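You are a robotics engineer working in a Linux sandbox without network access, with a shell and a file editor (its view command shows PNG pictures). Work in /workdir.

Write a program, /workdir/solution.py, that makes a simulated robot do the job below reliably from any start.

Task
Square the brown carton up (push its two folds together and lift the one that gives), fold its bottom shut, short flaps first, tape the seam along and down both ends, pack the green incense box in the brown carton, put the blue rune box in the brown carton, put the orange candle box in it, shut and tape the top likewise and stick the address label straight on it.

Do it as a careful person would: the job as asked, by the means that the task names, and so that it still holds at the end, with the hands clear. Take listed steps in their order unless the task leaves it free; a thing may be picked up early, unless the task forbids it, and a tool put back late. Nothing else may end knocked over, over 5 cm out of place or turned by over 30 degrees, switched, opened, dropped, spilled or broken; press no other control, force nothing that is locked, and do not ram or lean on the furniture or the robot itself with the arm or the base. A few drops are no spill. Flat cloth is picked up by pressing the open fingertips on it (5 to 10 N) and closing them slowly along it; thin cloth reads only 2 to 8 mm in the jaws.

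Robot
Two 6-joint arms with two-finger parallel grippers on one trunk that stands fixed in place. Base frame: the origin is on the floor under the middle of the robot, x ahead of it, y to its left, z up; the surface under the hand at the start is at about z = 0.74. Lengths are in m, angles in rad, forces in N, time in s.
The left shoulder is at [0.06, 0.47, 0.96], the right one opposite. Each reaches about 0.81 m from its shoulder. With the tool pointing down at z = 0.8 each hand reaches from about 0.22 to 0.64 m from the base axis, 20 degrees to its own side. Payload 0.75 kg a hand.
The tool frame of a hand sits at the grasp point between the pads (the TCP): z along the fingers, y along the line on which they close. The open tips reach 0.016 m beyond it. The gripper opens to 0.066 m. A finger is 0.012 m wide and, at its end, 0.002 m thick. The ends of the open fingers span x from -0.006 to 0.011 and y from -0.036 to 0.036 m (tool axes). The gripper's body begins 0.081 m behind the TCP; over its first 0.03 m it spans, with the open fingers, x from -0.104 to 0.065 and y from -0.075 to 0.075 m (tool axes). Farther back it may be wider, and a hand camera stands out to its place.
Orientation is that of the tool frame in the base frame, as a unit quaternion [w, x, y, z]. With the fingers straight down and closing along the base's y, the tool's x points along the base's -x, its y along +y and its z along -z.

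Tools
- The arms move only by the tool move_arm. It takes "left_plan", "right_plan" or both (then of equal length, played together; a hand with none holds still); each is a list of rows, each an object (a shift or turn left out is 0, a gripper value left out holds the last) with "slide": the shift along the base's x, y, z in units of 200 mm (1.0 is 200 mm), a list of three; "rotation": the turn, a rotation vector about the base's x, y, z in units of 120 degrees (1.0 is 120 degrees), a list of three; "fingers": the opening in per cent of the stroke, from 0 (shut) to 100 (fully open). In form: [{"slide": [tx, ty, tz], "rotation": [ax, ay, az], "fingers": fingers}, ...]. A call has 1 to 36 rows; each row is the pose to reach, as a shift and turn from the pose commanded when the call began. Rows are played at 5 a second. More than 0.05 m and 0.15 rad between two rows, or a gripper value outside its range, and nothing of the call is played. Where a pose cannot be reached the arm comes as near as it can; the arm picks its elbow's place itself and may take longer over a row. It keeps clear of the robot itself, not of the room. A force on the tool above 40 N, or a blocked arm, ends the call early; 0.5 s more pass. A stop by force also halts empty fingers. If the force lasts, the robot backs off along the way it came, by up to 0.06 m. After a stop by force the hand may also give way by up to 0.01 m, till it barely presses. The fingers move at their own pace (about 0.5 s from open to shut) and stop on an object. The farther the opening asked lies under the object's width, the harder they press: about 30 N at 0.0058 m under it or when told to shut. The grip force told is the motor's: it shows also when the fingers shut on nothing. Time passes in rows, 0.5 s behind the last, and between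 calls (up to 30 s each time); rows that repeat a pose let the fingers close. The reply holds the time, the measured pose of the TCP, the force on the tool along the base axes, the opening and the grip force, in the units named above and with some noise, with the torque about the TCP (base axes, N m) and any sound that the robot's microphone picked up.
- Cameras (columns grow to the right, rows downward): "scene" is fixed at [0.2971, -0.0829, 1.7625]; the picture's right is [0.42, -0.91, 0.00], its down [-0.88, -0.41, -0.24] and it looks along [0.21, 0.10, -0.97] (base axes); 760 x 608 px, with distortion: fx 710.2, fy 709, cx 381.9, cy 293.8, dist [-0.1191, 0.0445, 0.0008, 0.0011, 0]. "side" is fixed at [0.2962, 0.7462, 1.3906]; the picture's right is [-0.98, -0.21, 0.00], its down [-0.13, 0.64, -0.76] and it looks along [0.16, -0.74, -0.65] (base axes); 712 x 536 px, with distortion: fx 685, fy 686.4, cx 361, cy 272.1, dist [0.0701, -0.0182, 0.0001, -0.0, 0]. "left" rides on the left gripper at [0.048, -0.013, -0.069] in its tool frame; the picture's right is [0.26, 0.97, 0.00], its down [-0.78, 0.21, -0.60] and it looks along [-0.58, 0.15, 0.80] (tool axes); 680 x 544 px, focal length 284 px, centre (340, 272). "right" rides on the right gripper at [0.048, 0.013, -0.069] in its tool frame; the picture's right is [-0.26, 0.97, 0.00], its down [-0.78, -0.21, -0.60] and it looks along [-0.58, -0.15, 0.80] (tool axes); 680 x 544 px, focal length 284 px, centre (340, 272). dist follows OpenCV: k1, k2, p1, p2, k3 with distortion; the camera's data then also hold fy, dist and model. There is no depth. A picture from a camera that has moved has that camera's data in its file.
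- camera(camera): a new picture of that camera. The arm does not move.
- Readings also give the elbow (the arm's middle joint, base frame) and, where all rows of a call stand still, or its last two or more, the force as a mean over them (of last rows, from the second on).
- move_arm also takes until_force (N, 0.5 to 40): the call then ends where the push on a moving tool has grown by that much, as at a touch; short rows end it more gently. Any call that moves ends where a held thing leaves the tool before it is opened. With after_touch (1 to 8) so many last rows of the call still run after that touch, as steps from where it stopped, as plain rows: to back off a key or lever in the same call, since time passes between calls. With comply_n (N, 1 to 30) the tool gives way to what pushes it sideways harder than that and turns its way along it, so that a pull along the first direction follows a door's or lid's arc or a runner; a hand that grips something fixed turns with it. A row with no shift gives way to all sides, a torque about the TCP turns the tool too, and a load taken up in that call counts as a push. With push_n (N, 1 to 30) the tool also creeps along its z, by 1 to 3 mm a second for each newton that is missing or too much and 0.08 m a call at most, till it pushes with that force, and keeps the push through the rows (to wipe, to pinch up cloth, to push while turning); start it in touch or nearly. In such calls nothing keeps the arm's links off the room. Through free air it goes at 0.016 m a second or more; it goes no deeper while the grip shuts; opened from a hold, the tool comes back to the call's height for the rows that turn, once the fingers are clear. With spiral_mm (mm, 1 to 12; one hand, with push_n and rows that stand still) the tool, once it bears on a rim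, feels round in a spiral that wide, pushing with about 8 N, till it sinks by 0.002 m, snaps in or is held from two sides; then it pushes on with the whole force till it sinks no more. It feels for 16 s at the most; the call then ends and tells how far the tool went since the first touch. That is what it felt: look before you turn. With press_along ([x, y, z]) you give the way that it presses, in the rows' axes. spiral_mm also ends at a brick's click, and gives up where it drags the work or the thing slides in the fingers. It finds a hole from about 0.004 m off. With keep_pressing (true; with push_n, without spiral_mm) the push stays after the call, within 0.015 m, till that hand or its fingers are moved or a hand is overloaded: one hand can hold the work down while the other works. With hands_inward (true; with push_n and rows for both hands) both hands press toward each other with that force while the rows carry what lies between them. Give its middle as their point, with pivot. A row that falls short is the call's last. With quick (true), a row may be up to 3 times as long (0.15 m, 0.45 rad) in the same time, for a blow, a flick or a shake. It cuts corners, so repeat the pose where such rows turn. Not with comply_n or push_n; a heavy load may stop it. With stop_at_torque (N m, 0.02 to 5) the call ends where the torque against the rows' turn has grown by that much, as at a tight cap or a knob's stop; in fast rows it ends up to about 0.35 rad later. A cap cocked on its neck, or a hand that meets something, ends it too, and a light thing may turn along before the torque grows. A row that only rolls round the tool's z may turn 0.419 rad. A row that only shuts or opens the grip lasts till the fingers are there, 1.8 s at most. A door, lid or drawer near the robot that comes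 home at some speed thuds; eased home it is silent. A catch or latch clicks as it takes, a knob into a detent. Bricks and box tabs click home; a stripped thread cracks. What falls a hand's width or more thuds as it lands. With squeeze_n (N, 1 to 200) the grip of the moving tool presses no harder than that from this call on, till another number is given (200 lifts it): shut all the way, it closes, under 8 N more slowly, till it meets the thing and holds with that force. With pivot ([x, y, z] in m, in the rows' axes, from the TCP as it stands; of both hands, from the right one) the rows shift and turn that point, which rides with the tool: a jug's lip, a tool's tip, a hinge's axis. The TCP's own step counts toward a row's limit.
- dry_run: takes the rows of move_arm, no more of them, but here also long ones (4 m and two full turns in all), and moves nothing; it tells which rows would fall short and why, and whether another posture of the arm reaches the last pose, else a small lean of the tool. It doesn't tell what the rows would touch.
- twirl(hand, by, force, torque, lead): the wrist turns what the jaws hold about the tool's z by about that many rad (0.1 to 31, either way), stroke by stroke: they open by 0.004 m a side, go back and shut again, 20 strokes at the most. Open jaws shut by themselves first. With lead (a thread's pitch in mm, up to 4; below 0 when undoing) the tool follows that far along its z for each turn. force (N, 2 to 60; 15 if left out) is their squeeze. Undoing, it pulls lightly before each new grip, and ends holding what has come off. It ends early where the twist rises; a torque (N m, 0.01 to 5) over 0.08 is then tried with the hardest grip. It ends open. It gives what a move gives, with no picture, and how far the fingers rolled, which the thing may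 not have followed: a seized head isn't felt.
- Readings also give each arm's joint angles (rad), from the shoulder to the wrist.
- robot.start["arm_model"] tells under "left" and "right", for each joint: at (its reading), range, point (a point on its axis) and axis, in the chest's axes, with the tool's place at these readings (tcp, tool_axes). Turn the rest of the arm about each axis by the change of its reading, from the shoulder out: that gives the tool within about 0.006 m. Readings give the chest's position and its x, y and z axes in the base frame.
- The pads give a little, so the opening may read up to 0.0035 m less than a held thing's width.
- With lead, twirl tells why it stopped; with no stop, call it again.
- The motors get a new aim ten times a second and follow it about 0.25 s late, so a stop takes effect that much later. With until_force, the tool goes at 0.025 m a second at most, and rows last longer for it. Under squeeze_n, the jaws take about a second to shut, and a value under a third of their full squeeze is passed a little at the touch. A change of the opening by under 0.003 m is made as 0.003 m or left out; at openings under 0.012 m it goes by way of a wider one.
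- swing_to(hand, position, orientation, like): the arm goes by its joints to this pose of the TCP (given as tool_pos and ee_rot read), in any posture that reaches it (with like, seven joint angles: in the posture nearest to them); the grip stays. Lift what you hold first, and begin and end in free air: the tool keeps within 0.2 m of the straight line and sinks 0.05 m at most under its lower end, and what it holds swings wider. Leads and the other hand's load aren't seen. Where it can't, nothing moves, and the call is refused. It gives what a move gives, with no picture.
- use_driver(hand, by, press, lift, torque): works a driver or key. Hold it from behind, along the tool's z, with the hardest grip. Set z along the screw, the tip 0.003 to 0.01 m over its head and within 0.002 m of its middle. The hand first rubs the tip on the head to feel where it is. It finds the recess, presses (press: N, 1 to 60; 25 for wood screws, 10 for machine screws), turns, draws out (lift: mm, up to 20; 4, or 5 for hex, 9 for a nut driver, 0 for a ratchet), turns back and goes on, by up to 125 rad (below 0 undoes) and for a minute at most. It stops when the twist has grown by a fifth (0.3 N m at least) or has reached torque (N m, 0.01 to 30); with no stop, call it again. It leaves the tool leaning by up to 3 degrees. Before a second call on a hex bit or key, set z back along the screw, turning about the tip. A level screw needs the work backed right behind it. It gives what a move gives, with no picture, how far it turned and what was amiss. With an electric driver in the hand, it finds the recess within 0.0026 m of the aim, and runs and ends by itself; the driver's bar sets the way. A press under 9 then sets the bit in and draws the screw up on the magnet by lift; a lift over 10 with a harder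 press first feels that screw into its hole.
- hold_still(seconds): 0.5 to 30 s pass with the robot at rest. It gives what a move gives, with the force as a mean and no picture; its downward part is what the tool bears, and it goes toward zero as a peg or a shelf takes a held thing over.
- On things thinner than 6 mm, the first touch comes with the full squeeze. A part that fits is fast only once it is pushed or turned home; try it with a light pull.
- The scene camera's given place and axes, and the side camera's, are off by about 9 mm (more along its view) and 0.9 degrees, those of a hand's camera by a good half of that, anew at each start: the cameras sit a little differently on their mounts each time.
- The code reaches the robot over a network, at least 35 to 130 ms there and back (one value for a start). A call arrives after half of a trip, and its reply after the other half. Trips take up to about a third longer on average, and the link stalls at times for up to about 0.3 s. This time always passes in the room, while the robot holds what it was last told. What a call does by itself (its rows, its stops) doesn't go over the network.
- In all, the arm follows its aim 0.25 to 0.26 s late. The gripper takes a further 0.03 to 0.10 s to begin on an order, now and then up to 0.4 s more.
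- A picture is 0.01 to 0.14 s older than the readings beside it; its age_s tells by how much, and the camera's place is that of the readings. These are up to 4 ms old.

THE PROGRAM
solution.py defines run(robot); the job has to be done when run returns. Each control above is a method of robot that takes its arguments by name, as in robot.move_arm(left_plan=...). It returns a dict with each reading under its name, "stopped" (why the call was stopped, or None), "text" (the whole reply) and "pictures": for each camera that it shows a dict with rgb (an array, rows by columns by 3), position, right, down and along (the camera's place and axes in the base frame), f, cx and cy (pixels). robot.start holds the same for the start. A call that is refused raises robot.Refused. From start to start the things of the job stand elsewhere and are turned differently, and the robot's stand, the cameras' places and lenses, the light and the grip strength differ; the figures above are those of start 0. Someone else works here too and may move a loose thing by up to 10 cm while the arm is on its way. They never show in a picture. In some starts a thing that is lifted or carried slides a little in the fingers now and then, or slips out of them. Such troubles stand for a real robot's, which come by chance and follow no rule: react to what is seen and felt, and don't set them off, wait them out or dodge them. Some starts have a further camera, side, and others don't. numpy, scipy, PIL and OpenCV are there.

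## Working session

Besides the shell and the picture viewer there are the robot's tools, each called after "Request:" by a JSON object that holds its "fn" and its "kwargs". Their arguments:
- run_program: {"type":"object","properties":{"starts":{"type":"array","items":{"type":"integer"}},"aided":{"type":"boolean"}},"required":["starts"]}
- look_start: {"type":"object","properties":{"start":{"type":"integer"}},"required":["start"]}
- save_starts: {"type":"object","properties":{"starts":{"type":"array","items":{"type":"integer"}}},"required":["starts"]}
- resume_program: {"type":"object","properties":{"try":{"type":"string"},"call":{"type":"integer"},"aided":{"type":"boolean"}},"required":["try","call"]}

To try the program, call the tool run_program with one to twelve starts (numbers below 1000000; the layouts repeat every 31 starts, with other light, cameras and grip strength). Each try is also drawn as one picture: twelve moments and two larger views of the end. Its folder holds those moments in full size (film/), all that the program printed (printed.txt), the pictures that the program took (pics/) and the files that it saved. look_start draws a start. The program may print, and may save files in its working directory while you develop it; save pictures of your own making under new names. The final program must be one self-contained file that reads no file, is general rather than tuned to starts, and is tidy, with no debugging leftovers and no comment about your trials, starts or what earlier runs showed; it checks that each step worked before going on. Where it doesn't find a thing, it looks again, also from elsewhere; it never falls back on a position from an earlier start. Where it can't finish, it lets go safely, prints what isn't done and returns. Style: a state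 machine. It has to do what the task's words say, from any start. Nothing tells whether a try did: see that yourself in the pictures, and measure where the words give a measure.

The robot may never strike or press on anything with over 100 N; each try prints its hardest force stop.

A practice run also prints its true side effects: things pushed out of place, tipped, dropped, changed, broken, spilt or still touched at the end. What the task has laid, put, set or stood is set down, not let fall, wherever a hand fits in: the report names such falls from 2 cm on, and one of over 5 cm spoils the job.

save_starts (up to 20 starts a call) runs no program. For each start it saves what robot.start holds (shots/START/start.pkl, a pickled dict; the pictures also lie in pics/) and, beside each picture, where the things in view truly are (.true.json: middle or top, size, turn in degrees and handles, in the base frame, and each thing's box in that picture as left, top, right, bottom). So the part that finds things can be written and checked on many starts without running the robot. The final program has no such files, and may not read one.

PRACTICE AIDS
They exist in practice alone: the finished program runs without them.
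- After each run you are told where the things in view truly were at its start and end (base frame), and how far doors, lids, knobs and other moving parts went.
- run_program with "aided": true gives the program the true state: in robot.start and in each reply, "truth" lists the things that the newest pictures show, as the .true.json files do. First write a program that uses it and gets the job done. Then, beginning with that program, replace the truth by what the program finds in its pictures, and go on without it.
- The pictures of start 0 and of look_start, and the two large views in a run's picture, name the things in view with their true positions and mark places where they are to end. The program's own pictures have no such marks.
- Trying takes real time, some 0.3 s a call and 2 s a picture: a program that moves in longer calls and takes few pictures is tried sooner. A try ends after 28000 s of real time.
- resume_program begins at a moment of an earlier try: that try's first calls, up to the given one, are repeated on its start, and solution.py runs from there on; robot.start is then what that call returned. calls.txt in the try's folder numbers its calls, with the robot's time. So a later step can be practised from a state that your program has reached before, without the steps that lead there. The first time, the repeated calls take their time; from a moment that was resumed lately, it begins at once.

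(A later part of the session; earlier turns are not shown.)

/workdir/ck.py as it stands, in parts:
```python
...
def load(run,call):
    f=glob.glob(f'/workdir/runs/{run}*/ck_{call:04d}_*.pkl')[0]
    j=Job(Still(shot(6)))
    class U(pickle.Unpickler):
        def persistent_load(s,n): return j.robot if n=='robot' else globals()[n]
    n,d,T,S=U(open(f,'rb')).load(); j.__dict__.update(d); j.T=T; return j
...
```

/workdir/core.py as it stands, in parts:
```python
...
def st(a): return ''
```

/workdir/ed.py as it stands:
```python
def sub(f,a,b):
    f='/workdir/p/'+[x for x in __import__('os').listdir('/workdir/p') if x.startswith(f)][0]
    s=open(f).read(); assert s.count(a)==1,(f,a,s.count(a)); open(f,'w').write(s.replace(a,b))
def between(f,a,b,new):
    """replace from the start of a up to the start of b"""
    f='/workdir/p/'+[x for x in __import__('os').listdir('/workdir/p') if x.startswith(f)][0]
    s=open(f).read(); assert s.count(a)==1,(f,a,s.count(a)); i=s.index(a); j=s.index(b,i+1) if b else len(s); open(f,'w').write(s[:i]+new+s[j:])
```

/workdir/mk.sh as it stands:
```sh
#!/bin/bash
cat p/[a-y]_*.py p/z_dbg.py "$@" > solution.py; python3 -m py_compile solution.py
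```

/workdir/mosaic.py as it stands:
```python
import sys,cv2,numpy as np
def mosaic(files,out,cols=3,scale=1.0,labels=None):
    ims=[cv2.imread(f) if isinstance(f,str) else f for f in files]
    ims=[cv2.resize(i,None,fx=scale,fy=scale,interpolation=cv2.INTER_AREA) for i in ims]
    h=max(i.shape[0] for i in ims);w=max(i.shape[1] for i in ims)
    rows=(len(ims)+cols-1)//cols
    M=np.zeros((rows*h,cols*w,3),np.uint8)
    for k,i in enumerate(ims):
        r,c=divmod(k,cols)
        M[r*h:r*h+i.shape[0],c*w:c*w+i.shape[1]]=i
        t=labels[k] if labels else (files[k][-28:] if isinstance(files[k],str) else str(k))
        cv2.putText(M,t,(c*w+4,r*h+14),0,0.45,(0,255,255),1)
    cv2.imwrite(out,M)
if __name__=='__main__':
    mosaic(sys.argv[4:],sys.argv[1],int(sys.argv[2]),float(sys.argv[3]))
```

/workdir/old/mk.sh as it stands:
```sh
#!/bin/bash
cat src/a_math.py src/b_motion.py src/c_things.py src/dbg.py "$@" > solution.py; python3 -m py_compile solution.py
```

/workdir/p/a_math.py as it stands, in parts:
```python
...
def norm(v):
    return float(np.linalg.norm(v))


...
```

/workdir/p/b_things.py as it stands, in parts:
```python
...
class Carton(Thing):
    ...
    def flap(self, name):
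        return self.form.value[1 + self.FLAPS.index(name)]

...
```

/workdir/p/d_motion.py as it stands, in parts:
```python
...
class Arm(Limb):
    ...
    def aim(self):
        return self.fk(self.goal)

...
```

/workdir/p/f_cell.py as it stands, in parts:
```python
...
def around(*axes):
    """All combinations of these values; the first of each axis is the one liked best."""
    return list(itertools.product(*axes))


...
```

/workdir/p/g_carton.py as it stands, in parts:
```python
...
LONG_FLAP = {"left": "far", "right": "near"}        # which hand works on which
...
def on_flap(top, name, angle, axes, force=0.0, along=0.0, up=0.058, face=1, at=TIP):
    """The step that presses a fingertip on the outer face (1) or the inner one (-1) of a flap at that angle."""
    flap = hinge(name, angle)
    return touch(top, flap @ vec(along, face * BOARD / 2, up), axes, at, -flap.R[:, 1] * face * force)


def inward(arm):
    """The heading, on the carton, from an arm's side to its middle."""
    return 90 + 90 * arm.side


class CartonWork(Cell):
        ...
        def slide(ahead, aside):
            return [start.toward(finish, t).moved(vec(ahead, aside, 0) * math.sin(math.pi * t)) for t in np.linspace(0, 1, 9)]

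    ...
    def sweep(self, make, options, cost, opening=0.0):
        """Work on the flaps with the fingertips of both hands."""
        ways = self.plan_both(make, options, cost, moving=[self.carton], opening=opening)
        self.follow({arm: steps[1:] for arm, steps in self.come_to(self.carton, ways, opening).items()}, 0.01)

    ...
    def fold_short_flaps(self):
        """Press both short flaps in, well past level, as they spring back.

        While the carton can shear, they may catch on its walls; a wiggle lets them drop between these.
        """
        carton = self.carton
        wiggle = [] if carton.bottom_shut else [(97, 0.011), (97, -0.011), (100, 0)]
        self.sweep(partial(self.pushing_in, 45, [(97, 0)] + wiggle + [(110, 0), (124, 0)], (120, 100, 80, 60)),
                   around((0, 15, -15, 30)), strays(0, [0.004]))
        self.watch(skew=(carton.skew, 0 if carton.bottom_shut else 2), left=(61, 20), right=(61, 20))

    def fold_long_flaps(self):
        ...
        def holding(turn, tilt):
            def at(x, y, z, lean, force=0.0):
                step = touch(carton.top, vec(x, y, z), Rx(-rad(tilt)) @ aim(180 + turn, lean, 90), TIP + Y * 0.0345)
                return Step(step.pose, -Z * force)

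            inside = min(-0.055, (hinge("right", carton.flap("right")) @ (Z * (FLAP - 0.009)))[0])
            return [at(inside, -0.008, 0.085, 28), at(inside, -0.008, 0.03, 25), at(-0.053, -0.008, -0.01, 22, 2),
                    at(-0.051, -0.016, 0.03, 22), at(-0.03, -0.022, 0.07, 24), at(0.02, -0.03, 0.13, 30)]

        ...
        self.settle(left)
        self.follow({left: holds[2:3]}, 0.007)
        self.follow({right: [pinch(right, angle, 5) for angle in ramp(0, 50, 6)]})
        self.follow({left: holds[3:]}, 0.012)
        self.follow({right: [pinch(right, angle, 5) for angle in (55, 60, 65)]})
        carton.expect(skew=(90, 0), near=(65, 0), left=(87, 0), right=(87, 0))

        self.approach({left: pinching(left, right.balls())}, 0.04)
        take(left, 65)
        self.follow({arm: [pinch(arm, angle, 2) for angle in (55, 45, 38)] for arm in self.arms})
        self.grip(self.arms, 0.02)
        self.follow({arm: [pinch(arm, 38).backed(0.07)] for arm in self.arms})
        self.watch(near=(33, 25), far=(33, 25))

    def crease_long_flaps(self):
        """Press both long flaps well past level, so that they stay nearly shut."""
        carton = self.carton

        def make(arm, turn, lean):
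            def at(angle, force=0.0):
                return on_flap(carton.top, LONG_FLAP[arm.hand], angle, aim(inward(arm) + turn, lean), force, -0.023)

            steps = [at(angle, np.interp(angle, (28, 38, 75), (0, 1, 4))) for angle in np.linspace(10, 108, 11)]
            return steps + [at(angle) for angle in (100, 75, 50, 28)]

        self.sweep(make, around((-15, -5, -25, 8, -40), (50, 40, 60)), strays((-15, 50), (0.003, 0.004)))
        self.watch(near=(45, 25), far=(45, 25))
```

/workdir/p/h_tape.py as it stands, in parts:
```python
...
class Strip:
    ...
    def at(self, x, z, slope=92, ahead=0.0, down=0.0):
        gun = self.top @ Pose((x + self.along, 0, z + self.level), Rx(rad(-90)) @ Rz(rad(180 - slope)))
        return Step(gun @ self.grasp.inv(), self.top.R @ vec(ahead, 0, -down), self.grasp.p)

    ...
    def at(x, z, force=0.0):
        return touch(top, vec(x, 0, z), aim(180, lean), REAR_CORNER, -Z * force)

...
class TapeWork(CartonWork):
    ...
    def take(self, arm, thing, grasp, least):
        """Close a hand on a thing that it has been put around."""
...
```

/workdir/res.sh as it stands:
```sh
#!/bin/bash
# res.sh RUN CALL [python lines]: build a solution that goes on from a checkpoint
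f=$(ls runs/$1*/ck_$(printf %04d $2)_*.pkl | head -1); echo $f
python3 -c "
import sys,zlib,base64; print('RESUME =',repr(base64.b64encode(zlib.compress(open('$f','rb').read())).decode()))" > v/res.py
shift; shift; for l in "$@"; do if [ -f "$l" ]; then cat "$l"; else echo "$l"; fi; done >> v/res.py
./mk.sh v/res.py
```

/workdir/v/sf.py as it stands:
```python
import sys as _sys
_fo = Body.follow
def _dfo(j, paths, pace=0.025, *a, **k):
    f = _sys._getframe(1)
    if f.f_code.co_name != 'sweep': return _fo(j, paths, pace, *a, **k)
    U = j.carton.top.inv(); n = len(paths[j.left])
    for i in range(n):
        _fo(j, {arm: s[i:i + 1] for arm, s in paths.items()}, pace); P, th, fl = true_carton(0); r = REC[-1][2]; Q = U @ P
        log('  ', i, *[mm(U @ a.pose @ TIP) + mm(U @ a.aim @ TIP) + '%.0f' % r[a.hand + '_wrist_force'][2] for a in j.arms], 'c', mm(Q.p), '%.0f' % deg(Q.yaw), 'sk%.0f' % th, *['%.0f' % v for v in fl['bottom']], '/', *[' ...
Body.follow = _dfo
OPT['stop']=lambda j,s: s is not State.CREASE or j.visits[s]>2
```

```bash
cd /workdir && cat ed.py && grep -n "CREASED\|BENT" p/*.py | head -20 && cat p/i_pack.py
```

```text
def sub(f,a,b):
    f='/workdir/p/'+[x for x in __import__('os').listdir('/workdir/p') if x.startswith(f)][0]
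    s=open(f).read(); assert s.count(a)==1,(f,a,s.count(a)); open(f,'w').write(s.replace(a,b))
def between(f,a,b,new):
    """replace from the start of a up to the start of b"""
    f='/workdir/p/'+[x for x in __import__('os').listdir('/workdir/p') if x.startswith(f)][0]
    s=open(f).read(); assert s.count(a)==1,(f,a,s.count(a)); i=s.index(a); j=s.index(b,i+1) if b else len(s); open(f,'w').write(s[:i]+new+s[j:])
p/b_things.py:13:BENT, CREASED = 22, 41          # degrees from which a long flap holds the short ones down, and can be taped
p/b_things.py:146:        free = () if self.lying or folded > 85 else self.FLAPS[2:] if folded > BENT else self.FLAPS
p/j_job.py:80:            return State.TAPE if self.tries and not carton.taped and folded >= CREASED else State.PUT_GUN
p/j_job.py:89:        if carton.skew < 87 - 4 * self.visits[State.TRUE_UP] and carton.flap("left") < BENT:
p/j_job.py:96:                loose = tucked < BENT and not carton.bottom_shut
p/j_job.py:98:            if folded < CREASED:
p/j_job.py:99:                return self.by_way_of(self.off_station(), State.LONG_FLAPS if folded < BENT else State.CREASE)


# ------------------------------------------------------------------ packing and labelling

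FLOOR = -HEIGHT + 0.0045        # of the carton's inside, from its top
BERTHS = {"green incense box": (0, 0.048), "blue rune box": (-0.042, -0.02), "orange candle box": (0.048, -0.02)}
PINCH = 0.013 - LABEL_LENGTH / 2                        # where along the label it is taken
HANGING = (0.005, 0.005, 0.005, 0.03, 0.1, 0.12)        # spreads of its pose in the fingers


def box_grip(box, lean, roll, along, tilt=0):
    """The tool in a box's frame, holding it across its width. Tilted sideways, it rights the box as it closes."""
    return touch(Pose(), vec(along, 0, box.half[2] - 0.017), Rx(rad(tilt)) @ aim(0, lean, roll)).pose


def label_grip(frame, grip, x, z, out=0.0):
    """The fingertips, one over the other, with the label's end at a place in a frame, or so far out from there.

    By the grip's pitch they bend that end up; with a swivel they come from one side and take it by the corner.
    """
    pitch, swivel, roll = grip
    corner = vec(np.interp(abs(swivel), (25, 90), (0, -0.005)), np.interp(swivel, (-45, 45), (0.025, -0.025)), 0)
    return touch(frame, vec(x, 0, z) + corner - Rz(rad(swivel)) @ X * out, Ry(rad(pitch)) @ aim(swivel, 90, roll))


def peeling(frame, bank, *grip):
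    """The steps that take the label from its place. Where the reach is short, the hand is raised by a bank angle."""
    steps = [label_grip(frame, grip, *place) for place in (
        (PINCH, 0.02, 0.036), (PINCH, 0, 0.026), (PINCH, 0), (-0.046, 0.03), (-0.05, 0.06), (-0.06, 0.1), (-0.08, 0.15))]
    tilt = rv(frame.R @ X * -math.copysign(rad(bank), grip[1]))
    return [touch(Pose(), step.pose @ TIP, tilt @ step.pose.R) for step in steps]


def sticking(frame, *grip):
    """The steps that lay the hanging label on a frame, far end first, and let go of it."""
    arc = [(LABEL_LENGTH / 2 - math.sqrt(0.01 - z * z), z) for z in (0.05, 0.03, 0.014)]
    places = [(-0.02, 0.11), (-0.02, 0.068)] + arc + [(PINCH, 0.017, 0.033), (PINCH, 0.06, 0.07)]
    return [label_grip(frame, grip, *place) for place in places]


def dabbing(frame, x, heading, lean):
    return [touch(frame, vec(x, 0, z), aim(heading, lean), REAR_CORNER, -Z * force)
            for z, force in ((0.03, 0), (0, 0), (0, 6), (0, 6), (0, 0), (0.012, 0))]


class PackWork(TapeWork):
    """Putting the boxes into the carton and the label onto it."""

    def __init__(self, robot):
        super().__init__(robot)
        self.label_hold = None          # the grip with which the label was taken
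        self.label_laid = False         # on the carton, but not yet inspected

    def stowing(self, arm, box, grasp):
        """The best way to set a box, held so, down at its berth in the carton; None if there is none."""
        (x, y), top = BERTHS[box.name], self.carton.top

        def make(tilt, pitch, turn, shift, sideways):
            R = Rx(rad(tilt)) @ Ry(rad(pitch)) @ Rz(rad(turn))
            down = Step(top @ Pose((x + shift, y + sideways, FLOOR + np.abs(R[2]) @ box.half + 0.002), R) @ grasp.inv())
            above = down.moved(Z * 0.075 - top.R @ Y * y * 0.3)
            return [above.moved(Z * 0.06), above, down.moved(Z * 0.02), down]

        solids, opening = self.obstacles(box), 2 * box.half[1] + 0.008
        options = around((0, 8, 16, 24, -8, -16), (0, 7, -7), (0, 180), (0, 0.01, -0.01), (0, -0.006 * np.sign(y)))
        return best_way(arm, make, options, lambda q: clearance(arm.cover(q, opening), solids),
                        strays(0, (0.002, 0.008, 0, 2, 4)), least=-0.002, enough=0.007)

    def picking(self, arm, box, opening):
        """The best way to take a box so that it can then be put into the carton."""
        grips = around((10, 20, 0, 30, 40), (0, 180), (0, -box.half[0] * 0.35))
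        stowings = {grip: self.stowing(arm, box, box_grip(box, *grip).inv()) for grip in grips}

        def make(turn, tilt, *grip):
            step = Step(box.pose @ Pose(R=Rz(rad(turn))) @ box_grip(box, *grip, tilt))
            return [step.backed(0.04), step, step.moved(Z * 0.03).backed(0.02), step.moved(Z * 0.05).backed(0.06)]

        def cost(turn, tilt, *grip):
            return 0.2 - stowings[grip].merit + 0.001 * grip[0] + abs(grip[2]) + 0.006 * abs(tilt)

        turns = (0, 180) if box.half[0] > box.half[1] else (0, 90, 180, 270)
        options = [(*way, *grip) for way in around(turns, (0, 9, -9, 15, -15, 21, -21)) for grip in grips if stowings[grip]]
        return self.plan(arm, make, options, cost, enough=0.008, opening=opening, moving=[box], touching=self.trays)

    def draw_near(self, arm, box):
        """Stroke a box towards the shoulder with a fingertip, if there is a way. It follows by a part of the stroke."""
        outwards = deg(math.atan2(*(box.centre - arm.shoulder)[1::-1]))

        def shift(turn, distance):
            return Rz(rad(outwards + turn)) @ -X * distance

        def make(turn, distance, lean):
            way = shift(turn, distance)
            return [touch(Pose(box.centre + Z * box.half[2]), way * share + Z * height, aim(outwards, lean), REAR_CORNER,
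                          (unit(way) * 2 - Z * 6) * push)
                    for share, height, push in ((0, 0.035, 0), (0, 0, 0), (0, 0, 1), (1, 0, 1), (1, 0, 0), (1, 0.035, 0))]

        def free(*way):
            places = [box.pose.moved(shift(*way) * share) for share in (0.35, 0.7, 1)]
            return self.room_for(box.parts[0], places, box, *self.trays) > 0.006

        options = [(*way, lean) for way in around(range(-75, 76, 15), (0.07, 0.05, 0.035)) if free(*way)
                   for lean in (45, 55, 35, 25)]
        way = best_way(arm, make, options, self.room(arm, touching=[box]), strays((0, 0.07, 45), (0.002, 3, 0.002)))
        if way:
            self.follow({arm: self.come_to(box, {arm: way}, 0)[arm][1:]}, 0.008)
            box.put(box.ground.moved(shift(*way.option[:2]) * 0.3))
        return way

    def pick(self, box):
        """Take a box. One that is awkward to take is only drawn nearer this time."""
        self.spot(box)
        arm, opening = self.arm_for(box), min(STROKE, 2 * box.half[1] + 0.02)
        if merit(self.picking, arm, box, opening) < 0.1 and self.draw_near(arm, box):
            return
        way = self.picking(arm, box, opening)
        steps = self.come_to(box, {arm: way}, opening)[arm]
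        self.follow({arm: [steps[1].backed(0.025)]}, 0.012)
        self.settle(arm)
        self.follow({arm: steps[1:2]}, 0.007)
        self.take(arm, box, box_grip(box, *way.option[2:]).inv(), 2 * box.half[1] - 0.008)
        self.follow({arm: steps[2:]}, 0.012)

    def stow(self, arm):
        box, carton = arm.thing, self.carton
        way = self.stowing(arm, box, arm.grasp)
        if way is None:
            raise NoWay(f"there is no way into the carton for the {box.name}")
        steps = self.come_to(carton, {arm: way}, None)[arm]
        self.follow({arm: steps[1:2]}, 0.015)
        self.settle(arm)
        self.follow({arm: steps[2:]}, 0.008)
        placed = arm.aim @ arm.grasp
        self.release(arm, 2 * box.half[1] + 0.008)
        box.put(flat_pose(*placed.p[:2], placed.yaw))
        self.count_in(box)
        self.follow({arm: steps[2::-1]}, 0.015)
        views = self.watch(**{name: (carton.flap(name), 6) for name in carton.FLAPS})
        del carton.contents[box]
        if self.track(box, views) < SURE * 0.7:
            self.retrieve(box)
        else:
            self.count_in(box)

    def count_in(self, box):
        pose = self.carton.top.inv() @ box.pose
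        self.carton.contents[box] = flat_pose(*pose.p[:2], pose.yaw, FLOOR + box.half[2])

    def retrieve(self, box):
        """Find a box that has left the fingers, on whichever face. Seen nowhere, it lies where it was let go of."""
        self.rest()
        view, left_at, finds = self.picture(self.scene), (box.faces[0], box.ground), []
        for size in box.faces:
            box.lay(size)
            finds.append((self.search(box, [view], (0.5, 0), 0.7), size, box.ground))
        share, *found = max(finds, key=lambda find: find[0])
        size, ground = found if share > SURE else left_at
        box.lay(size)
        box.put(ground)
        if (np.abs(self.carton.top.inv() @ box.centre)[:2] < (HALF_LENGTH, HALF_WIDTH)).all():
            self.count_in(box)
        elif share > SURE:
            self.seat(box)
            self.things.append(box)

    def put_down(self, arm):
        """Return a box or the label to where it was taken from."""
        steps = [Step(arm.origin.moved(Z * 0.05)), Step(arm.origin)]
        self.travel(arm, self.plan(arm, lambda: steps, [()], least=-1).postures[0])
        self.follow({arm: steps}, 0.008)
        self.release(arm, min(STROKE, arm.width + 0.02))
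        self.withdraw(arm)

    # -------------------------------------------------------------- the label

    def label_frame(self, turn, side):
        """A place for the label on the carton: along the seam, on one of the flaps."""
        return self.carton.top @ flat_pose(0, 0.028 * side, rad(turn), BOARD)

    def laying(self, *grip):
        """The best ways to lay the label on the carton with this grip, and to press it on with the other hand."""
        left, solids, touchable = self.left, self.surroundings(self.carton), [self.table] + self.carton.solids()
        lay = best_way(left, lambda *place: sticking(self.label_frame(*place), *grip), around((180, 0), (1, -1)),
                       lambda postures: clearance(left.cover(postures, 0.012), solids, touchable), least=0, enough=0.006)
        if lay is None:
            raise NoWay("the carton is out of the label's reach")
        press = self.plan(self.right, partial(dabbing, self.label_frame(*lay.option), 0.04),
                          around(range(0, 360, 30), (45, 35, 55)), strays((180, 45), (0.0004, 0.003)),
                          touching=[self.carton], other=swept(left.cover(lay.postures[-7:], 0.012)))
        return {"lay": lay, "press": press}

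    def peelings(self):
        """For each grip that can take the label from the feeder, the best way; the best of these first."""
        room, ways = self.room(self.left, 0.026, [self.feeder], [self.carton]), []
        for grip in around((30, 22), (0, 25, -25, 50, -50, 70, -70, 90, -90, 100, -100), (90, -90)):
            ways.append(best_way(self.left, lambda *option: peeling(self.feeder.pose, *option),
                                 [(bank, *grip) for bank in (0, 10, 20) if abs(grip[1]) > 60 or not bank], room,
                                 strays((0, 30, 0, 0), (0.008, 0.005, 0.0015, 0)), enough=0.006))
        return sorted(filter(None, ways), key=lambda way: -way.merit)

    def labelling(self, peelings):
        """The first of these ways to take the label with which it can then be laid on the carton."""
        room = self.room(self.left, 0.026, [self.feeder])
        for peel in peelings:
            if room(peel.postures).min() > 0.002 and merit(self.laying, *peel.option[1:]) > 0.3:
                return {"peel": peel, **self.laying(*peel.option[1:])}
        raise NoWay("the label cannot be brought to the carton")

    def labelling_place(self):
        def place(ahead, aside, turn):
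            return flat_pose(self.station().p[0] + ahead, aside, rad(turn))

        plan = partial(self.labelling, self.peelings())
        return None if merit(plan) > 0 else self.place_for(
            plan, around((0, 0.04), (0, -0.04, -0.08), (90, 120, 60, 150, 165, 45)), place, strays((0, 0, 120), (2, 1, 0.002)))

    def label_on_feeder(self, views):
        return agreement(self.feeder, views, self.things, [0]) > SURE

    def peel(self):
        left, feeder = self.left, self.feeder
        if not self.label_on_feeder(self.spot(feeder)):
            raise Trouble("there is no label on the feeder")
        way = self.labelling(self.peelings())["peel"]
        steps = self.come_to(feeder, {left: way}, 0.026)[left]
        self.follow({left: steps[1:2]}, 0.01)
        self.settle(left)
        self.follow({left: steps[2:3]}, 0.006)
        self.label_hold = grip = way.option[1:]
        hanging = Pose(X * PINCH, Ry(rad(grip[0] + 13))) @ Pose(-X * PINCH)
        self.take(left, self.label, label_grip(Pose(), grip, PINCH, 0).pose.inv() @ hanging, -1)
        self.follow({left: steps[3:]}, 0.006)

    def stick(self):
        left, right, label = self.left, self.right, self.label
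        lay, press = self.laying(*self.label_hold).values()
        self.approach({left: lay}, None)
        self.confirm(self.carton)
        views, held = [self.picture(self.scene)], left.pose @ left.grasp
        label.put(held)
        seen = self.track(label, views, HANGING, (8, 5, 3, 2)) > SURE
        if not seen and self.label_on_feeder(views):
            self.release(left, 0.02)
            raise Trouble("the label has stayed on the feeder")
        frame = self.label_frame(*lay.option)
        steps = sticking(frame @ Pose(R=Rz(wrap(held.yaw - label.pose.yaw) * seen)), *self.label_hold)
        self.follow({left: steps[:-2]}, 0.005)
        left.carry(None)
        label.put(frame)
        self.label_laid = True
        self.approach({right: press}, 0)
        self.follow({right: dabbing(frame, 0.04, *press.option)[1:4]}, 0.008)
        self.grip([left], 0.012)
        self.follow({left: steps[-2:]}, 0.006)
        self.rest(left)
        dabs = [step for x in (0.01, -0.02, -0.048) for step in dabbing(frame, x, *press.option)[1:]]
        self.follow({right: dabbing(frame, 0.04, *press.option)[4:] + dabs}, 0.008)
        self.withdraw(right)

    def label_is_on(self):
        """Look whether the label lies on the carton's top, and straight."""
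        label, views = self.label, self.look_round()
        self.locate(views)
        return (self.track(label, views, ROUGHLY, (20, 12, 6, 3, 2)) > SURE
                and abs(wrap(label.pose.yaw - self.carton.ground.yaw, math.pi)) < rad(8))
```

```bash
cd /workdir && cat > e1.py <<'EOF'
from ed import *
between('g_', '''            def at(angle, force=0.0):
                return on_flap(carton.top, LONG_FLAP[arm.hand], angle, aim(inward(arm) + turn, lean), force, -0.023)''', '''        self.sweep(make, around((-15, -5, -25, 8, -40)''',
'''            def at(angle, force=0.0):
                return on_flap(carton.top, LONG_FLAP[arm.hand], angle, aim(inward(arm) + turn, lean), force, -0.023)

            start = carton.flap(LONG_FLAP[arm.hand])
            angles = np.r_[start - 22, start - 8, np.linspace(start + 2, 99, 8), 99]
            return ([at(angle, np.interp(angle - start, (0, 8, 40), (0, 1, 4))) for angle in angles]
                    + [at(angle) for angle in (92, 75, 50, 28)])

''')
sub('g_', '''"""Press both long flaps well past level, so that they stay nearly shut."""''', '''"""Press both long flaps level, so that they stay nearly shut; at the same time, lest the carton slide."""''')
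sub('g_', "take(left, 65)", "take(left, 70)")
sub('g_', "[at(inside, -0.008, 0.085, 28), at(inside, -0.008, 0.03, 25),", "[at(inside, -0.008, 0.085, 38), at(inside, -0.008, 0.03, 36),")
sub('g_', "[(97, 0.011), (97, -0.011), (100, 0)]", "[(97, 0.011)] * 3 + [(97, -0.011)] * 3 + [(100, 0)]")
EOF
python3 e1.py && ./res.sh 107_start207 217 v/sf.py
```

```text
runs/107_start207/ck_0217_CREASE.pkl
```

Request:
{"fn": "resume_program", "kwargs": {"try": "107_start207", "call": 217, "aided": true}}

```text
start 207: the program ran to its end; ended at 410 s after 27 calls; force stops 0; side effects: none; picture: runs/111_start207/film.png
truly, at the start (base frame, m): brown carton middle [0.459, -0.001, 0.742], turned -104.0 degrees; green incense box middle [0.598, 0.285, 0.762], turned 91.0 degrees; brown carton inside top [0.416, 0.009, 0.818], turned -104.0 degrees; blue rune box middle [0.38, -0.369, 0.765], turned -92.0 degrees; orange candle box middle [0.479, -0.35, 0.774], turned -81.0 degrees; address label middle [0.463, 0.29, 0.824], turned 88.0 degrees; label feeder middle [0.437, 0.291, 0.786], turned 88.0 degrees; brown carton left bottom flap middle [0.385, 0.053, 0.748], turned to 0.0 degrees (shut 90.0, open 0.0); brown carton front bottom flap middle [0.373, 0.02, 0.742], turned to 0.0 degrees (shut 90.0, open 0.0); order board middle [0.498, 0.289, 0.744], turned 88.0 degrees; brown carton left wall middle [0.468, 0.033, 0.748], turned to 2.0 degrees (shut 90.0, open 0.0); brown carton back bottom flap middle [0.337, -0.125, 0.751], turned to 0.0 degrees (shut 90.0, open 0.0); brown carton right bottom flap middle [0.332, -0.16, 0.744], turned to -0.0 degrees (shut 90.0, open 0.0); brown carton back wall middle [0.423, -0.147, 0.751], turned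 to 178.0 degrees (shut 90.0, open 0.0); brown carton right wall middle [0.414, -0.181, 0.744], turned to 2.0 degrees (shut 90.0, open 0.0); brown carton left top flap middle [0.55, 0.012, 0.748], turned to 0.0 degrees (shut 90.0, open 0.0)
truly, at the end (base frame, m): brown carton middle [0.34, 0.011, 0.866], turned -86.0 degrees; green incense box middle [0.598, 0.285, 0.762], turned 91.0 degrees; brown carton inside top [0.417, 0.015, 0.911], turned -86.0 degrees; blue rune box middle [0.38, -0.369, 0.765], turned -92.0 degrees; orange candle box middle [0.479, -0.35, 0.774], turned -81.0 degrees; address label middle [0.463, 0.29, 0.824], turned 88.0 degrees; brown carton left bottom flap middle [0.413, 0.089, 0.915], turned to 86.8 degrees (shut 90.0, open 0.0); brown carton right bottom flap middle [0.422, -0.058, 0.915], turned to 86.8 degrees (shut 90.0, open 0.0); brown carton left wall middle [0.41, 0.127, 0.866], turned to 89.9 degrees (shut 90.0, open 0.0); brown carton right wall middle [0.424, -0.096, 0.866], turned to 89.9 degrees (shut 90.0, open 0.0); brown carton front bottom flap middle [0.369, 0.012, 0.943], turned to 47.7 degrees (shut 90.0, open 0.0); brown carton back bottom flap middle [0.465, 0.018, 0.942], turned to 48.4 degrees (shut 90.0, open 0.0); label feeder middle [0.437, 0.291, 0.786], turned 88.0 degrees; brown carton left top flap middle [0.41, 0.127, 0.782], turned to 0.0 degrees (shut 90.0, open 0.0); brown carton right top flap middle [0.424, -0.096, 0.782], turned to -0.0 degrees (shut 90.0, open 0.0); brown carton back wall middle [0.494, 0.02, 0.866], turned to 90.1 degrees (shut 90.0, open 0.0)
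truly, parts that move: brown carton left bottom flap turns from 90 (shut) to 0 (open) degrees: 0 at the start, 0 to 90 on the way, 86.8 at the end; brown carton front bottom flap turns from 90 (shut) to 0 (open) degrees: 0 at the start, 0 to 90.3 on the way, 47.7 at the end; brown carton left wall turns from 90 (shut) to 0 (open) degrees: 2 at the start, 2 to 90.1 on the way, 89.9 at the end; brown carton back bottom flap turns from 90 (shut) to 0 (open) degrees: 0 at the start, 0 to 90.3 on the way, 48.4 at the end; brown carton right bottom flap turns from 90 (shut) to 0 (open) degrees: -0 at the start, -0 to 90 on the way, 86.8 at the end; brown carton back wall turns from 90 (shut) to 0 (open) degrees: 178 at the start, 89.9 to 178 on the way, 90.1 at the end; brown carton right wall turns from 90 (shut) to 0 (open) degrees: 2 at the start, 2 to 90.1 on the way, 89.9 at the end; brown carton left top flap turns from 90 (shut) to 0 (open) degrees: 0 at the start, 0 to 0 on the way, 0 at the end
```

```bash
cd /workdir && cat $(ls -d runs/*/ | sort | tail -1)/log.txt | cut -c1-200; cat t45.py; sed -n 1,60p p/b_things.py
```

```text
   0 (22,-65,54)(23,-63,57)1 (-23,53,55)(-23,52,53)-0 c (-1,3,-51) 1 sk90 85 85 36 23 / 1 1
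   1 (22,-56,51)(23,-54,54)0 (-24,45,50)(-23,44,48)1 c (-1,4,-51) 1 sk90 85 86 36 24 / 1 1
   2 (25,-48,48)(23,-44,49)1 (-22,41,45)(-23,37,43)3 c (1,5,-50) 2 sk90 86 86 43 31 / 1 1
   3 (25,-41,44)(23,-36,42)2 (-21,34,38)(-23,31,36)2 c (1,6,-51) 2 sk90 87 87 54 39 / 2 1
   4 (25,-35,39)(23,-29,34)3 (-22,26,33)(-23,26,28)4 c (1,7,-51) 2 sk90 88 88 63 47 / 3 -0
   5 (25,-30,32)(23,-24,25)6 (-21,23,26)(-23,22,20)5 c (1,7,-51) 2 sk90 88 88 70 57 / 3 -0
   6 (25,-27,23)(23,-20,15)7 (-21,21,18)(-23,20,11)5 c (1,7,-51) 2 sk90 89 89 78 69 / 3 -0
   7 (21,-20,6)(23,-19,4)8 (-22,21,8)(-23,19,2)7 c (1,7,-51) 2 sk90 90 90 88 90 / 3 -0
   8 (19,-21,6)(23,-19,-7)13 (-21,19,6)(-23,19,-7)10 c (1,7,-51) 2 sk90 90 90 90 90 / 3 -0
   9 (19,-21,6)(23,-19,-7)13 (-21,18,6)(-23,19,-7)11 c (1,7,-51) 2 sk90 90 90 90 90 / 3 -0
   10 (21,-20,8)(23,-19,1)0 (-22,21,10)(-23,19,1)-1 c (1,7,-51) 2 sk90 90 90 86 88 / 2 -0
   11 (22,-24,22)(23,-21,18)0 (-20,25,25)(-23,21,18)-2 c (1,7,-51) 2 sk90 88 88 71 71 / 2 -0
   12 (24,-35,37)(23,-33,39)-1 (-23,36,43)(-23,33,39)-2 c (1,7,-51) 2 sk90 87 87 50 50 / 2 -0
   13 (23,-50,50)(23,-51,53)-1 (-22,52,56)(-23,51,53)-3 c (1,7,-51) 2 sk90 87 87 48 48 / 2 -0
217 CREASE cf0.87 w0.89 M (419,15,866) h94 90 87 87 49 49 | T d(2,-0,0) dh0.1 tilt0 90 87 87 48 48 / 0 -0 2 -0
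calls 244 cpu 3
__name__='x'; exec(open('/workdir/off.py').read())
for n in map(int,sys.argv[1:]):
    j=Ideal(n); j.ws=[]; j.survey(); j.rest(); c=j.carton; c.bottom_shut=True; c.stand(); c.put(j.station()); c.expect(skew=(90,0),**{f:(-40,0) for f in c.FLAPS}); out=[]
    for b in j.boxes:
        a=j.arm_for(b); m=merit(j.picking,a,b,min(STROKE,2*b.half[1]+0.02)); out.append(f'{m:.2f}')
        if m<0.25: w=j.draw_near(a,b); out.append(str(w and w.option)+'%.2f'%merit(j.picking,a,b,min(STROKE,2*b.half[1]+0.02)))
        j.things.remove(b); c.contents[b]=flat_pose(*BERTHS[b.name],0,FLOOR+b.half[2])
    print(n,' '.join(out),flush=True)


# ------------------------------------------------------------------ things

TABLE, TRAY = 0.74, 0.749
LENGTH, WIDTH, HEIGHT, BOARD, FLAP = 0.22, 0.15, 0.101, 0.0035, 0.075
HALF_LENGTH, HALF_WIDTH = LENGTH / 2 + BOARD, WIDTH / 2 + BOARD
HINGE = {"left": 0.0472, "right": 0.0472, "near": 0.0513, "far": 0.0513}
ON_FLAPS, ON_BOTTOM = HINGE["near"] + FLAP, HINGE["near"] + BOARD / 2
BOXES = {"green incense box": ("green", (0.15, 0.036, 0.026)), "blue rune box": ("blue", (0.085, 0.052, 0.032)),
         "orange candle box": ("orange", (0.055, 0.055, 0.05))}
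LABEL_LENGTH, LABEL_WIDTH, FEEDER_TOP = 0.114, 0.076, 0.824
BENT, CREASED = 22, 41          # degrees from which a long flap holds the short ones down, and can be taped
ROLLER = 0.0125
ROUGHLY, CLOSELY = (0.03, 0.03, 0, 0, 0, 0.3), (0.004, 0.004, 0, 0, 0, 0.04)       # spreads of a pose on a level top


class Solid:
    """A box shape, or a drum about its z: the pose of its middle, its size and its colour."""

    def __init__(self, pose, size, colour=None, drum=False):
        self.pose = pose if isinstance(pose, Pose) else Pose(pose)
        self.half, self.colour, self.drum = np.asarray(size, float) / 2, colour, drum

    def placed(self, frame):
        return Solid(frame @ self.pose, self.half * 2, self.colour, self.drum)

    def distance(self, points):
        """Signed distance of points from its surface."""
        local = (points - self.pose.p) @ self.pose.R
        d = np.abs(local) - self.half
        if self.drum:
            d[..., 0], d[..., 1] = np.hypot(local[..., 0], local[..., 1]) - self.half[0], -1
        return np.linalg.norm(np.maximum(d, 0), axis=-1) + np.minimum(d.max(axis=-1), 0)

    def corners(self):
        if self.drum:
            return self.pose @ self.edges(0.02)[0]
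        return self.pose @ (self.half * np.array(list(itertools.product((-1, 1), repeat=3))))

    def edges(self, step):
        """Points along its edges and the edges' directions, in its own frame."""
        if self.drum:
            angle = ramp(0, 2 * math.pi, min(0.6, step / self.half[0]))
            rim = Rz(np.tile(angle, 2))
            return rim[..., 0] * self.half[0] + np.repeat([Z, -Z], len(angle), 0) * self.half[2], rim[..., 1]
        points, directions = [], []
        for axis in np.flatnonzero(self.half > step / 2):
            along, n = np.eye(3)[axis], round(2 * self.half[axis] / step)
            run = ((np.arange(n) + 0.5) / n * 2 - 1)[:, None] * along
            points += [(run + np.insert(signs, axis, 0)) * self.half for signs in itertools.product((-1, 1), repeat=2)]
            directions += [np.tile(along, (4 * n, 1))]
        return np.vstack(points), np.vstack(directions)

    def hit(self, eye, rays):
        """How far along each ray from the eye it is met (inf if not), and its normal there."""
        o, d = (eye - self.pose.p) @ self.pose.R, rays @ self.pose.R + 1e-12
        near, far = (-self.half * np.sign(d) - o) / d, (self.half * np.sign(d) - o) / d
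        if self.drum:
            a, b = (d[:, :2] ** 2).sum(1), d[:, :2] @ o[:2]
```

```bash
cd /workdir && cat off.py ck.py core.py par.sh; grep -E "PICK|TROUBLE|STOW" runs/107_start210/log.txt | cut -c1-220 | head -12; cat > t53.py <<'EOF'
import pickle,glob,numpy as np
for d in sorted(glob.glob('runs/*/')):
    try: st,rec=pickle.load(open(d+'rec.pkl','rb'))
    except Exception: continue
    last={t['name']:t for t in st.get('truth',[])}
    held=False
    for i,(n,c,r) in enumerate(rec):
        for t in r.get('truth',[]):
            nm=t['name']
            if nm in last and not nm.startswith('brown') and 'label' != nm[-5:]:
                a,b=np.array(last[nm]['centre']),np.array(t['centre'])
                if 0.01<np.linalg.norm(a-b)<0.13 and abs(a[2]-b[2])<0.012 and b[2]<0.80 and abs(a[1])>0.15: print(d,i,nm,a.round(3),(b-a).round(3),'%.0f'%(np.linalg.norm(b-a)*1e3),last[nm]['yaw'],t['yaw'])
            last[nm]=t
EOF
python3 t53.py | cut -c1-170 | tail -40
```

```text
"""offline feasibility: the job with ideal outcomes on the true layouts"""
exec(open('/workdir/core.py').read())
import traceback
def layout(n):
    f=f'/workdir/v/lay{n}.pkl'
    if not os.path.exists(f):
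        s=shot(n); b=Cell(Still(s)); v=View(b.scene,s['pictures']['scene'],b.arms); e=table_edge(v); b.edge=e
        ok=b.search(b.leaflet,[v],(e+0.47,0),0.15,np.radians(np.r_[-36:37:6])); g=b.leaflet.ground
        T=truth(n); P={}
        for th in b.boxes+[b.feeder,b.gun,b.carton]+b.trays:
            if TNAME.get(th.name,th.name) in T: th.put(true_ground(th,T))
            else:
                sh=b.search(th,[v],*(((b.feeder,b.gun)[b.trays.index(th)].centre,0.13) if th in b.trays else ((0.5,0),0.7))); print(n,'perceived',th.name,round(sh,2))
                if th is b.carton: b.orient_flat_carton(v)
            b.things.append(th); P[th.name]=(*th.ground.p[:2],th.ground.yaw)
        pickle.dump((e,g.p[0],g.p[1],g.yaw,ok,P,{k:x for k,x in s.items() if k!='pictures'}),open(f,'wb'))
    return pickle.load(open(f,'rb'))
TURN={'brown carton':180,'label feeder':90}; TNAME={'label feeder':'address label','tape gun':'red tape gun'}
def true_ground(th,T):
    g=tground(T[TNAME.get(th.name,th.name)],TURN.get(th.name,0))
    return g@Pose((0.141,-0.05,0)) if th.name=='tape gun' else g
START=shot(6)
class Ideal(Job):
    def __init__(s,n):
        s.lay=layout(n); super().__init__(Still(dict(s.lay[6],pictures=START['pictures']))); s.notes=[]; s.info=[]
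        for a in s.arms: a.camera.mount=MOUNT[a.hand]
    def sync(s,opening=None,arms=()):
        for a in s.arms: a.read=a.goal.copy()
        for a in arms:
            if opening is not None: a.width=max(opening,0.0035) if opening==0 else opening
    def swing(s,a,q,h=0): a.command(q); s.sync()
    def play(s,plans,opening=None,**k):
        for a,p in plans.items(): a.command(*p[-1])
        s.sync(opening,plans)
    def take(s,arm,thing,grasp,least): super().take(arm,thing,grasp,0); arm.width=least+0.007
    def feel(s,steps,h,p): return {a:0. for a in steps}
    def picture(s,c): return None
    def confirm(s,*a): pass
    def regrasp(s,*a): return 1
    def look_at_tape(s):
        s.watch(); return True,True
    def listen(s): return 'rip'
    def taping_ways(s,g):
        w=super().taping_ways(g); s.tw=(mm(s.footing.p[:2]),round(deg(s.footing.yaw)),[(x.option,round(x.ease,2),round(x.room*1e3)) for x in w.values()]); return w
    def tape(s): r=super().tape(); s.info.append(s.tw); return r
    def pass_through(s,a,ps,opening=None):
        if a.thing is s.gun:
            ends=[a.goal]+ps; R=a.fk(np.vstack([np.linspace(x,y,12) for x,y in zip(ends,ends[1:])])).R
            s.info.append('%.2f/%d'%(np.abs((np.cross(R@a.load[1],Z)*R[...,1]).sum(-1)).max()*5.9,len(ps)))
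        super().pass_through(a,ps,opening)
    def spot(s,t): return s.visit(s.arm_for(t),t.centre)
    def track(s,*a): return 1
    def label_on_feeder(s,v): return True
    def locate(s,*a,**k): return 1
    def watch(s,**angles):
        s.carton.expect(**angles); s.carton.expect(); n=[len(s.glance(a,s.carton.middle.p+Z*0.03,0.38,-75,38)) for a in s.arms if not a.thing]
        if 0 in n: s.notes.append('noview')
    def survey(s):
        e,x,y,yaw,ok,T,_=s.lay; s.edge=e; s.leaflet.put(flat_pose(x,y,yaw)); s.things=[s.leaflet]
        for th in s.boxes+[s.feeder,s.gun,s.carton]+s.trays: th.put(flat_pose(*T[th.name])); s.things.append(th)
    def plan(s,*a,**k):
        w=super().plan(*a,**k); s.ws.append((a[0].hand[0],w.option,round(w.ease,2),round(w.room*1e3))); return w
_bw=best_way; WHY=[]
def best_way(arm,make,options,room,*a,**k):
    w=_bw(arm,make,options,room,*a,**k)
    if w is None: WHY[:]=[arm,make,options,room]
    return w
_cl=clearance; LAST=[]
def clearance(*a): LAST[:]=a; return _cl(*a)
def culprit():
    (m,r),solids,touch_,other=(list(LAST)+[(),None])[:4] if len(LAST)==2 else (list(LAST)+[None])[:4]; best=(9,)
    for sol,f in [(x,0) for x in solids]+[(x,FINGERTIPS) for x in touch_]:
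        d=(sol.distance(m)-r); d[:,:f]=9; i,k=np.unravel_index(d.argmin(),d.shape)
        if d[i,k]<best[0]: best=(d[i,k],f'ball {k-28} vs {sol.colour} {sol.pose.p.round(2)} {d[i,k]*1e3:.0f}')
    return best[1]
def why(n=4):
    arm,make,options,room=WHY; out=[]
    for o in options:
        st=make(*o); poses=[x.pose for x in st[:1]+filled(st,[3]*len(st))]
        for b in(1,-1):
            q=arm.ik(poses,b); m=np.c_[q-RANGE[:,0],RANGE[:,1]-q,np.abs(q[:,4])-STRAIGHT_WRIST]; i,k=np.unravel_index(m.argmin(),m.shape); e=ease(q); r=room(q) if e>-0.3 else np.array([-1.])
            out.append((min(e,0.05)+min(r.min(),0.005)*10,f'   {o} bend {b} ease {e:.2f} at {i/3:.1f}/{len(st)} {"lo hi st".split()[k//6]}{k%6} room {r.min()*1e3:.0f} at {r.argmin()/3:.1f} '+(culprit() if e>-0.3 else '')))
    for x in sorted(out,reverse=True)[:n]: print(x[1])
_gw=Job.gun_way
def gun_way(s,*a):
    w=_gw(s,*a); s.gw=('gun',w.option,round(w.ease,2),round(w.room*1e3)); s.ws.append(s.gw); return w
Job.gun_way=gun_way
_b=Cell(Still(START)); MOUNT={a.hand:a.camera.mount for a in _b.arms}
def go(n,verbose=False,upto=None,job=None):
    j=job or Ideal(n); j.ws=[]; seq=[]; t0=time.process_time(); st=None
    try:
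        for i in range(40):
            st=j.due()
            if st is State.DONE or (upto and upto(j,st)): break
            j.ws=[]; j.visits[st]+=1; WHY.clear(); t=time.process_time(); j.do(st); seq.append(st.name)
            if verbose: print(st.name,'%.1fs'%(time.process_time()-t),j.ws[-4:],j.notes); j.notes=[]
    except Trouble as e:
        tb=traceback.extract_tb(e.__traceback__); print(n,'FAIL',len(seq),st.name,e,[f.name+':'+str(f.lineno) for f in tb[2:]][-4:]); WHY and why(4 if verbose else 1); return j
    if not upto: print(n,st.name,len(seq),'%.0fs'%(time.process_time()-t0),set(j.notes))
    return j
if __name__=='__main__':
    ns=[int(x) for x in sys.argv[1:]]
    for n in ns: go(n,len(ns)==1)
"""load a checkpoint offline"""
exec(open('/workdir/core.py').read())
import io,__main__
def load(run,call):
    f=glob.glob(f'/workdir/runs/{run}*/ck_{call:04d}_*.pkl')[0]
    j=Job(Still(shot(6)))
    class U(pickle.Unpickler):
        def persistent_load(s,n): return j.robot if n=='robot' else globals()[n]
    n,d,T,S=U(open(f,'rb')).load(); j.__dict__.update(d); j.T=T; return j
def views_of(j,run,calls):
    """the pictures of these calls as views, with j's calibration"""
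    d=glob.glob(f'/workdir/runs/{run}*')[0]; start,rec=pickle.load(open(d+'/rec.pkl','rb')); out=[]
    files=[f for f in sorted(glob.glob(d+'/pics/*.png'),key=lambda f:int(f.split('/')[-1].split('_')[0])) if '/000_' not in f]
    base=min(int(os.path.basename(f)[3:7]) for f in glob.glob(d+'/ck_*.pkl')); n=sum(r[0]=='camera' and bool(r[2]) for r in rec); files=files[len(files)-n:]; k=0
    if 'left_tool_pos' in start:
        for a in j.arms: a.take(start)
    for i,(name,cam,r) in enumerate(rec[:max(calls)-base]):
        if 'left_tool_pos' in r:
            for a in j.arms: a.take(r)
        if name=='camera' and r:
            if base+i+1 in calls: v=View({'scene':j.scene,'side':Camera('side'),'left':j.left.camera,'right':j.right.camera}[cam],pic(files[k]),j.arms); v.truth={t['name']:t for t in r.get('truth',[])}; v.file=files[k]; out.append(v)
            k+=1
    return out
"""offline loader of the program's parts"""
import glob,json,pickle,sys,os,time
for _f in sorted(glob.glob('/workdir/p/[a-y]_*.py')): exec(compile(open(_f).read(),_f,'exec'))
from mosaic import mosaic
np.set_printoptions(precision=4, suppress=True, linewidth=170)
class Still:
    class Refused(Exception): pass
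    def __init__(s,start): s.start=start
def shot(n): return pickle.load(open(f'/workdir/shots/{n}/start.pkl','rb'))
def truth(s):
    th={}
    for f in glob.glob(f'/workdir/shots/{s}/pics/*.true.json'):
        for t in json.load(open(f))['things']: th[t['name']]=t
    return th
def draw(view,things,scale=1,reach=2,others=None):
    im=np.clip(view.rgb[...,::-1],0,255); im=(255*(im/255.)**0.8).astype('u1').copy()
    im=cv2.resize(im,None,fx=scale,fy=scale,interpolation=cv2.INTER_CUBIC)
    for t in things:
        o=Outline(view,t,solids_of(others or things,t)).match(reach)
        for p,c,r in zip(o.pixels,o.clarity,o.rim):
            cv2.circle(im,tuple(np.int32((p+0.5)*scale*8-4)),8,((0,255,0) if r else (255,255,0)) if c>0.5 else (0,0,255),-1,shift=3)
    return im
def pic(f):
    d=json.load(open(f[:-4]+'.json')); d['rgb']=cv2.imread(f)[...,::-1].copy()
    for k in('position','right','down','along','dist'):
        if k in d: d[k]=np.array(d[k],float)
    return d
def replay(d,cls=None,upto=10**9):
    start,rec=pickle.load(open(d+'/rec.pkl','rb'))[:2]; start=dict(start,pictures={c:pic(f'{d}/pics/000_{c}.png') for c in('left','right','scene')})
    b=(cls or Cell)(Still(start)); views=[]; files=[f for f in sorted(glob.glob(d+'/pics/*.png'),key=lambda f:int(f.split('/')[-1].split('_')[0])) if '/000_' not in f]; T={t['name']:t for t in start.get('truth',[])}
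    for i,(name,cam,r) in enumerate(rec[:upto]):
        if 'left_tool_pos' in r:
            for a in b.arms: a.take(r)
        if name=='camera':
            views.append(View({'scene':b.scene,'left':b.left.camera,'right':b.right.camera}[cam],pic(files[len(views)]),b.arms)); views[-1].call=i+1; views[-1].truth={t['name']:t for t in r.get('truth',[])}
        for t in r.get('truth',[]): T.setdefault(t['name'],t)
    return b,views,T
def tground(t,turn=0): return flat_pose(t['centre'][0],t['centre'][1],rad(t['yaw']+turn))
DATA=['runs/063_start6']+sorted(glob.glob('runs/064_*'))
def log(*a): pass
def mm(v): return '(' + ','.join('%.0f' % (x * 1e3) for x in v) + ')'
def st(a): return ''
#!/bin/bash
# par.sh script [layouts]: two processes
export OMP_NUM_THREADS=1 OPENBLAS_NUM_THREADS=1; s=$1; shift; a=(${@:-$(seq 0 30)}); e=(); o=()
for i in "${!a[@]}"; do (( i % 2 )) && o+=(${a[i]}) || e+=(${a[i]}); done
python3 $s ${e[@]} > v/o1.txt 2>&1 & python3 $s ${o[@]} > v/o2.txt 2>&1; wait; cat v/o1.txt v/o2.txt | cut -c1-${W:-230}
456 PICK TROUBLE #461 the green incense box is not where it was ['pick', 'come_to', 'confirm'] last0.01 M (416,-7,793) h86 90 -43 -42 -40 -39 | T d(5,-1,1) dh0.2 tilt0 89 -42 -41 -39 -39 / 90 90 90 90
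470 PICK TROUBLE #476 the left arm has no way to do this ['pick', 'picking', 'plan'] last0.81 M (416,-7,793) h86 90 -43 -43 -41 -38 | T d(5,-0,1) dh0.0 tilt0 89 -42 -41 -39 -39 / 90 90 90 90
485 PICK TROUBLE #488 the left arm has no way to do this ['pick', 'picking', 'plan'] last0.80 M (417,-7,793) h86 90 -42 -42 -39 -37 | T d(6,-0,1) dh0.1 tilt0 89 -42 -41 -39 -39 / 90 90 90 90
497 PICK TROUBLE #500 the left arm has no way to do this ['pick', 'picking', 'plan'] last0.80 M (417,-7,793) h86 90 -42 -43 -41 -38 | T d(6,-0,1) dh0.1 tilt0 89 -42 -41 -39 -39 / 90 90 90 90
509 PICK TROUBLE #512 the left arm has no way to do this ['pick', 'picking', 'plan'] last0.80 M (417,-7,793) h86 90 -42 -43 -41 -38 | T d(5,-0,1) dh0.0 tilt0 89 -42 -41 -39 -39 / 90 90 90 90
runs/066_start6/ 119 blue rune box [ 0.417 -0.432  0.765] [ 0.029 -0.01   0.   ] 31 -78.0 -85.0
runs/066_start6/ 119 orange candle box [ 0.508 -0.389  0.774] [ 0.033 -0.02   0.   ] 39 -67.0 -74.0
runs/066_start6/ 119 tape gun board [ 0.552 -0.464  0.744] [ 0.025 -0.026  0.   ] 36 -73.0 -80.0
runs/066_start6/ 119 red tape gun [ 0.569 -0.523  0.778] [ 0.017 -0.026  0.   ] 31 27.0 20.0
runs/066_start6/ 141 blue rune box [ 0.447 -0.445  0.765] [ 0.013 -0.007  0.   ] 15 -85.0 -88.0
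runs/066_start6/ 141 orange candle box [ 0.547 -0.421  0.774] [ 0.016 -0.014  0.   ] 21 -75.0 -79.0
runs/066_start6/ 141 tape gun board [ 0.578 -0.495  0.744] [ 0.01  -0.012  0.   ] 16 -80.0 -83.0
runs/066_start6/ 141 red tape gun [ 0.587 -0.554  0.778] [ 0.007 -0.012  0.   ] 14 20.0 17.0
runs/082_start81/ 239 red tape gun [ 0.558 -0.454  0.778] [ 0.001 -0.01   0.   ] 10 17.0 23.0
runs/082_start81/ 519 green incense box [0.657 0.283 0.762] [-0.061  0.014  0.   ] 63 75.0 88.0
runs/085_start42/ 561 orange candle box [ 0.458 -0.484  0.774] [ 0.055 -0.054  0.   ] 77 13.0 16.0
runs/091_start35/ 638 red tape gun [ 0.518 -0.556  0.778] [ 0.008 -0.015  0.   ] 17 27.0 29.0
runs/091_start50/ 211 red tape gun [ 0.558 -0.458  0.778] [-0.005  0.009  0.   ] 10 12.0 24.0
runs/091_start50/ 500 green incense box [0.657 0.283 0.762] [0.003 0.039 0.   ] 39 75.0 75.0
runs/091_start98/ 502 blue rune box [ 0.721 -0.392  0.765] [-0.013  0.008  0.   ] 15 105.0 105.0
runs/091_start98/ 514 blue rune box [ 0.708 -0.384  0.765] [-0.011  0.015  0.   ] 19 105.0 106.0
runs/091_start98/ 536 blue rune box [ 0.689 -0.367  0.765] [-0.013  0.009  0.   ] 16 106.0 107.0
runs/103_start167/ 484 orange candle box [ 0.513 -0.48   0.774] [0.065 0.02  0.   ] 68 102.0 111.0
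runs/107_start210/ 459 green incense box [0.584 0.325 0.762] [-0.069 -0.005  0.   ] 69 87.0 83.0
```

```bash
cd /workdir && ls runs/107_start210/pics | tail -6; python3 - <<'EOF'
import glob,cv2,numpy as np
fs=sorted(glob.glob('/workdir/runs/107_start210/pics/*.png'),key=lambda f:int(f.split('/')[-1].split('_')[0]))[-12:]
sc=[f for f in fs if 'scene' in f][-1]; lf=[f for f in fs if 'left' in f]
ims=[cv2.imread(sc)[:544]]+[cv2.imread(lf[-2])]
cv2.imwrite('/workdir/v/o.png',np.hstack(ims)); print(sc,lf)
EOF
sed -n 60,247p p/b_things.py | grep -n "def make_feeder" -A22
```

```text
545_scene.json
545_scene.png
546_scene.json
546_scene.png
548_left.json
548_left.png
/workdir/runs/107_start210/pics/546_scene.png ['/workdir/runs/107_start210/pics/524_left.png', '/workdir/runs/107_start210/pics/530_left.png', '/workdir/runs/107_start210/pics/536_left.png', '/workdir/runs/107_start210/pics/542_left.png', '/workdir/runs/107_start210/pics/548_left.png']
175:def make_feeder():
176-    """The feeder about its label."""
177-    return Thing("label feeder", make_label().parts + [Solid((0.03, 0, -0.0385), (0.109, 0.118, 0.073), "dark")],
178-                 Pose(Z * FEEDER_TOP))
179-
180-
181-def make_tray(name, length, width):
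182-    return Thing(name, [Solid(Pose(), (length, width, TRAY - TABLE), "card")], Pose(Z * (TRAY + TABLE) / 2), math.pi)
183-
184-
185-def make_leaflet():
186-    """The leaflet about the middle of its foot; it leans towards x."""
187-    sheet = Pose(R=Ry(rad(30))) @ Pose(Z * 0.15)
188-    return Thing("leaflet", [Solid(sheet, (0.003, 0.42, 0.3), "white")], Pose(Z * (TABLE + 0.004)))
```

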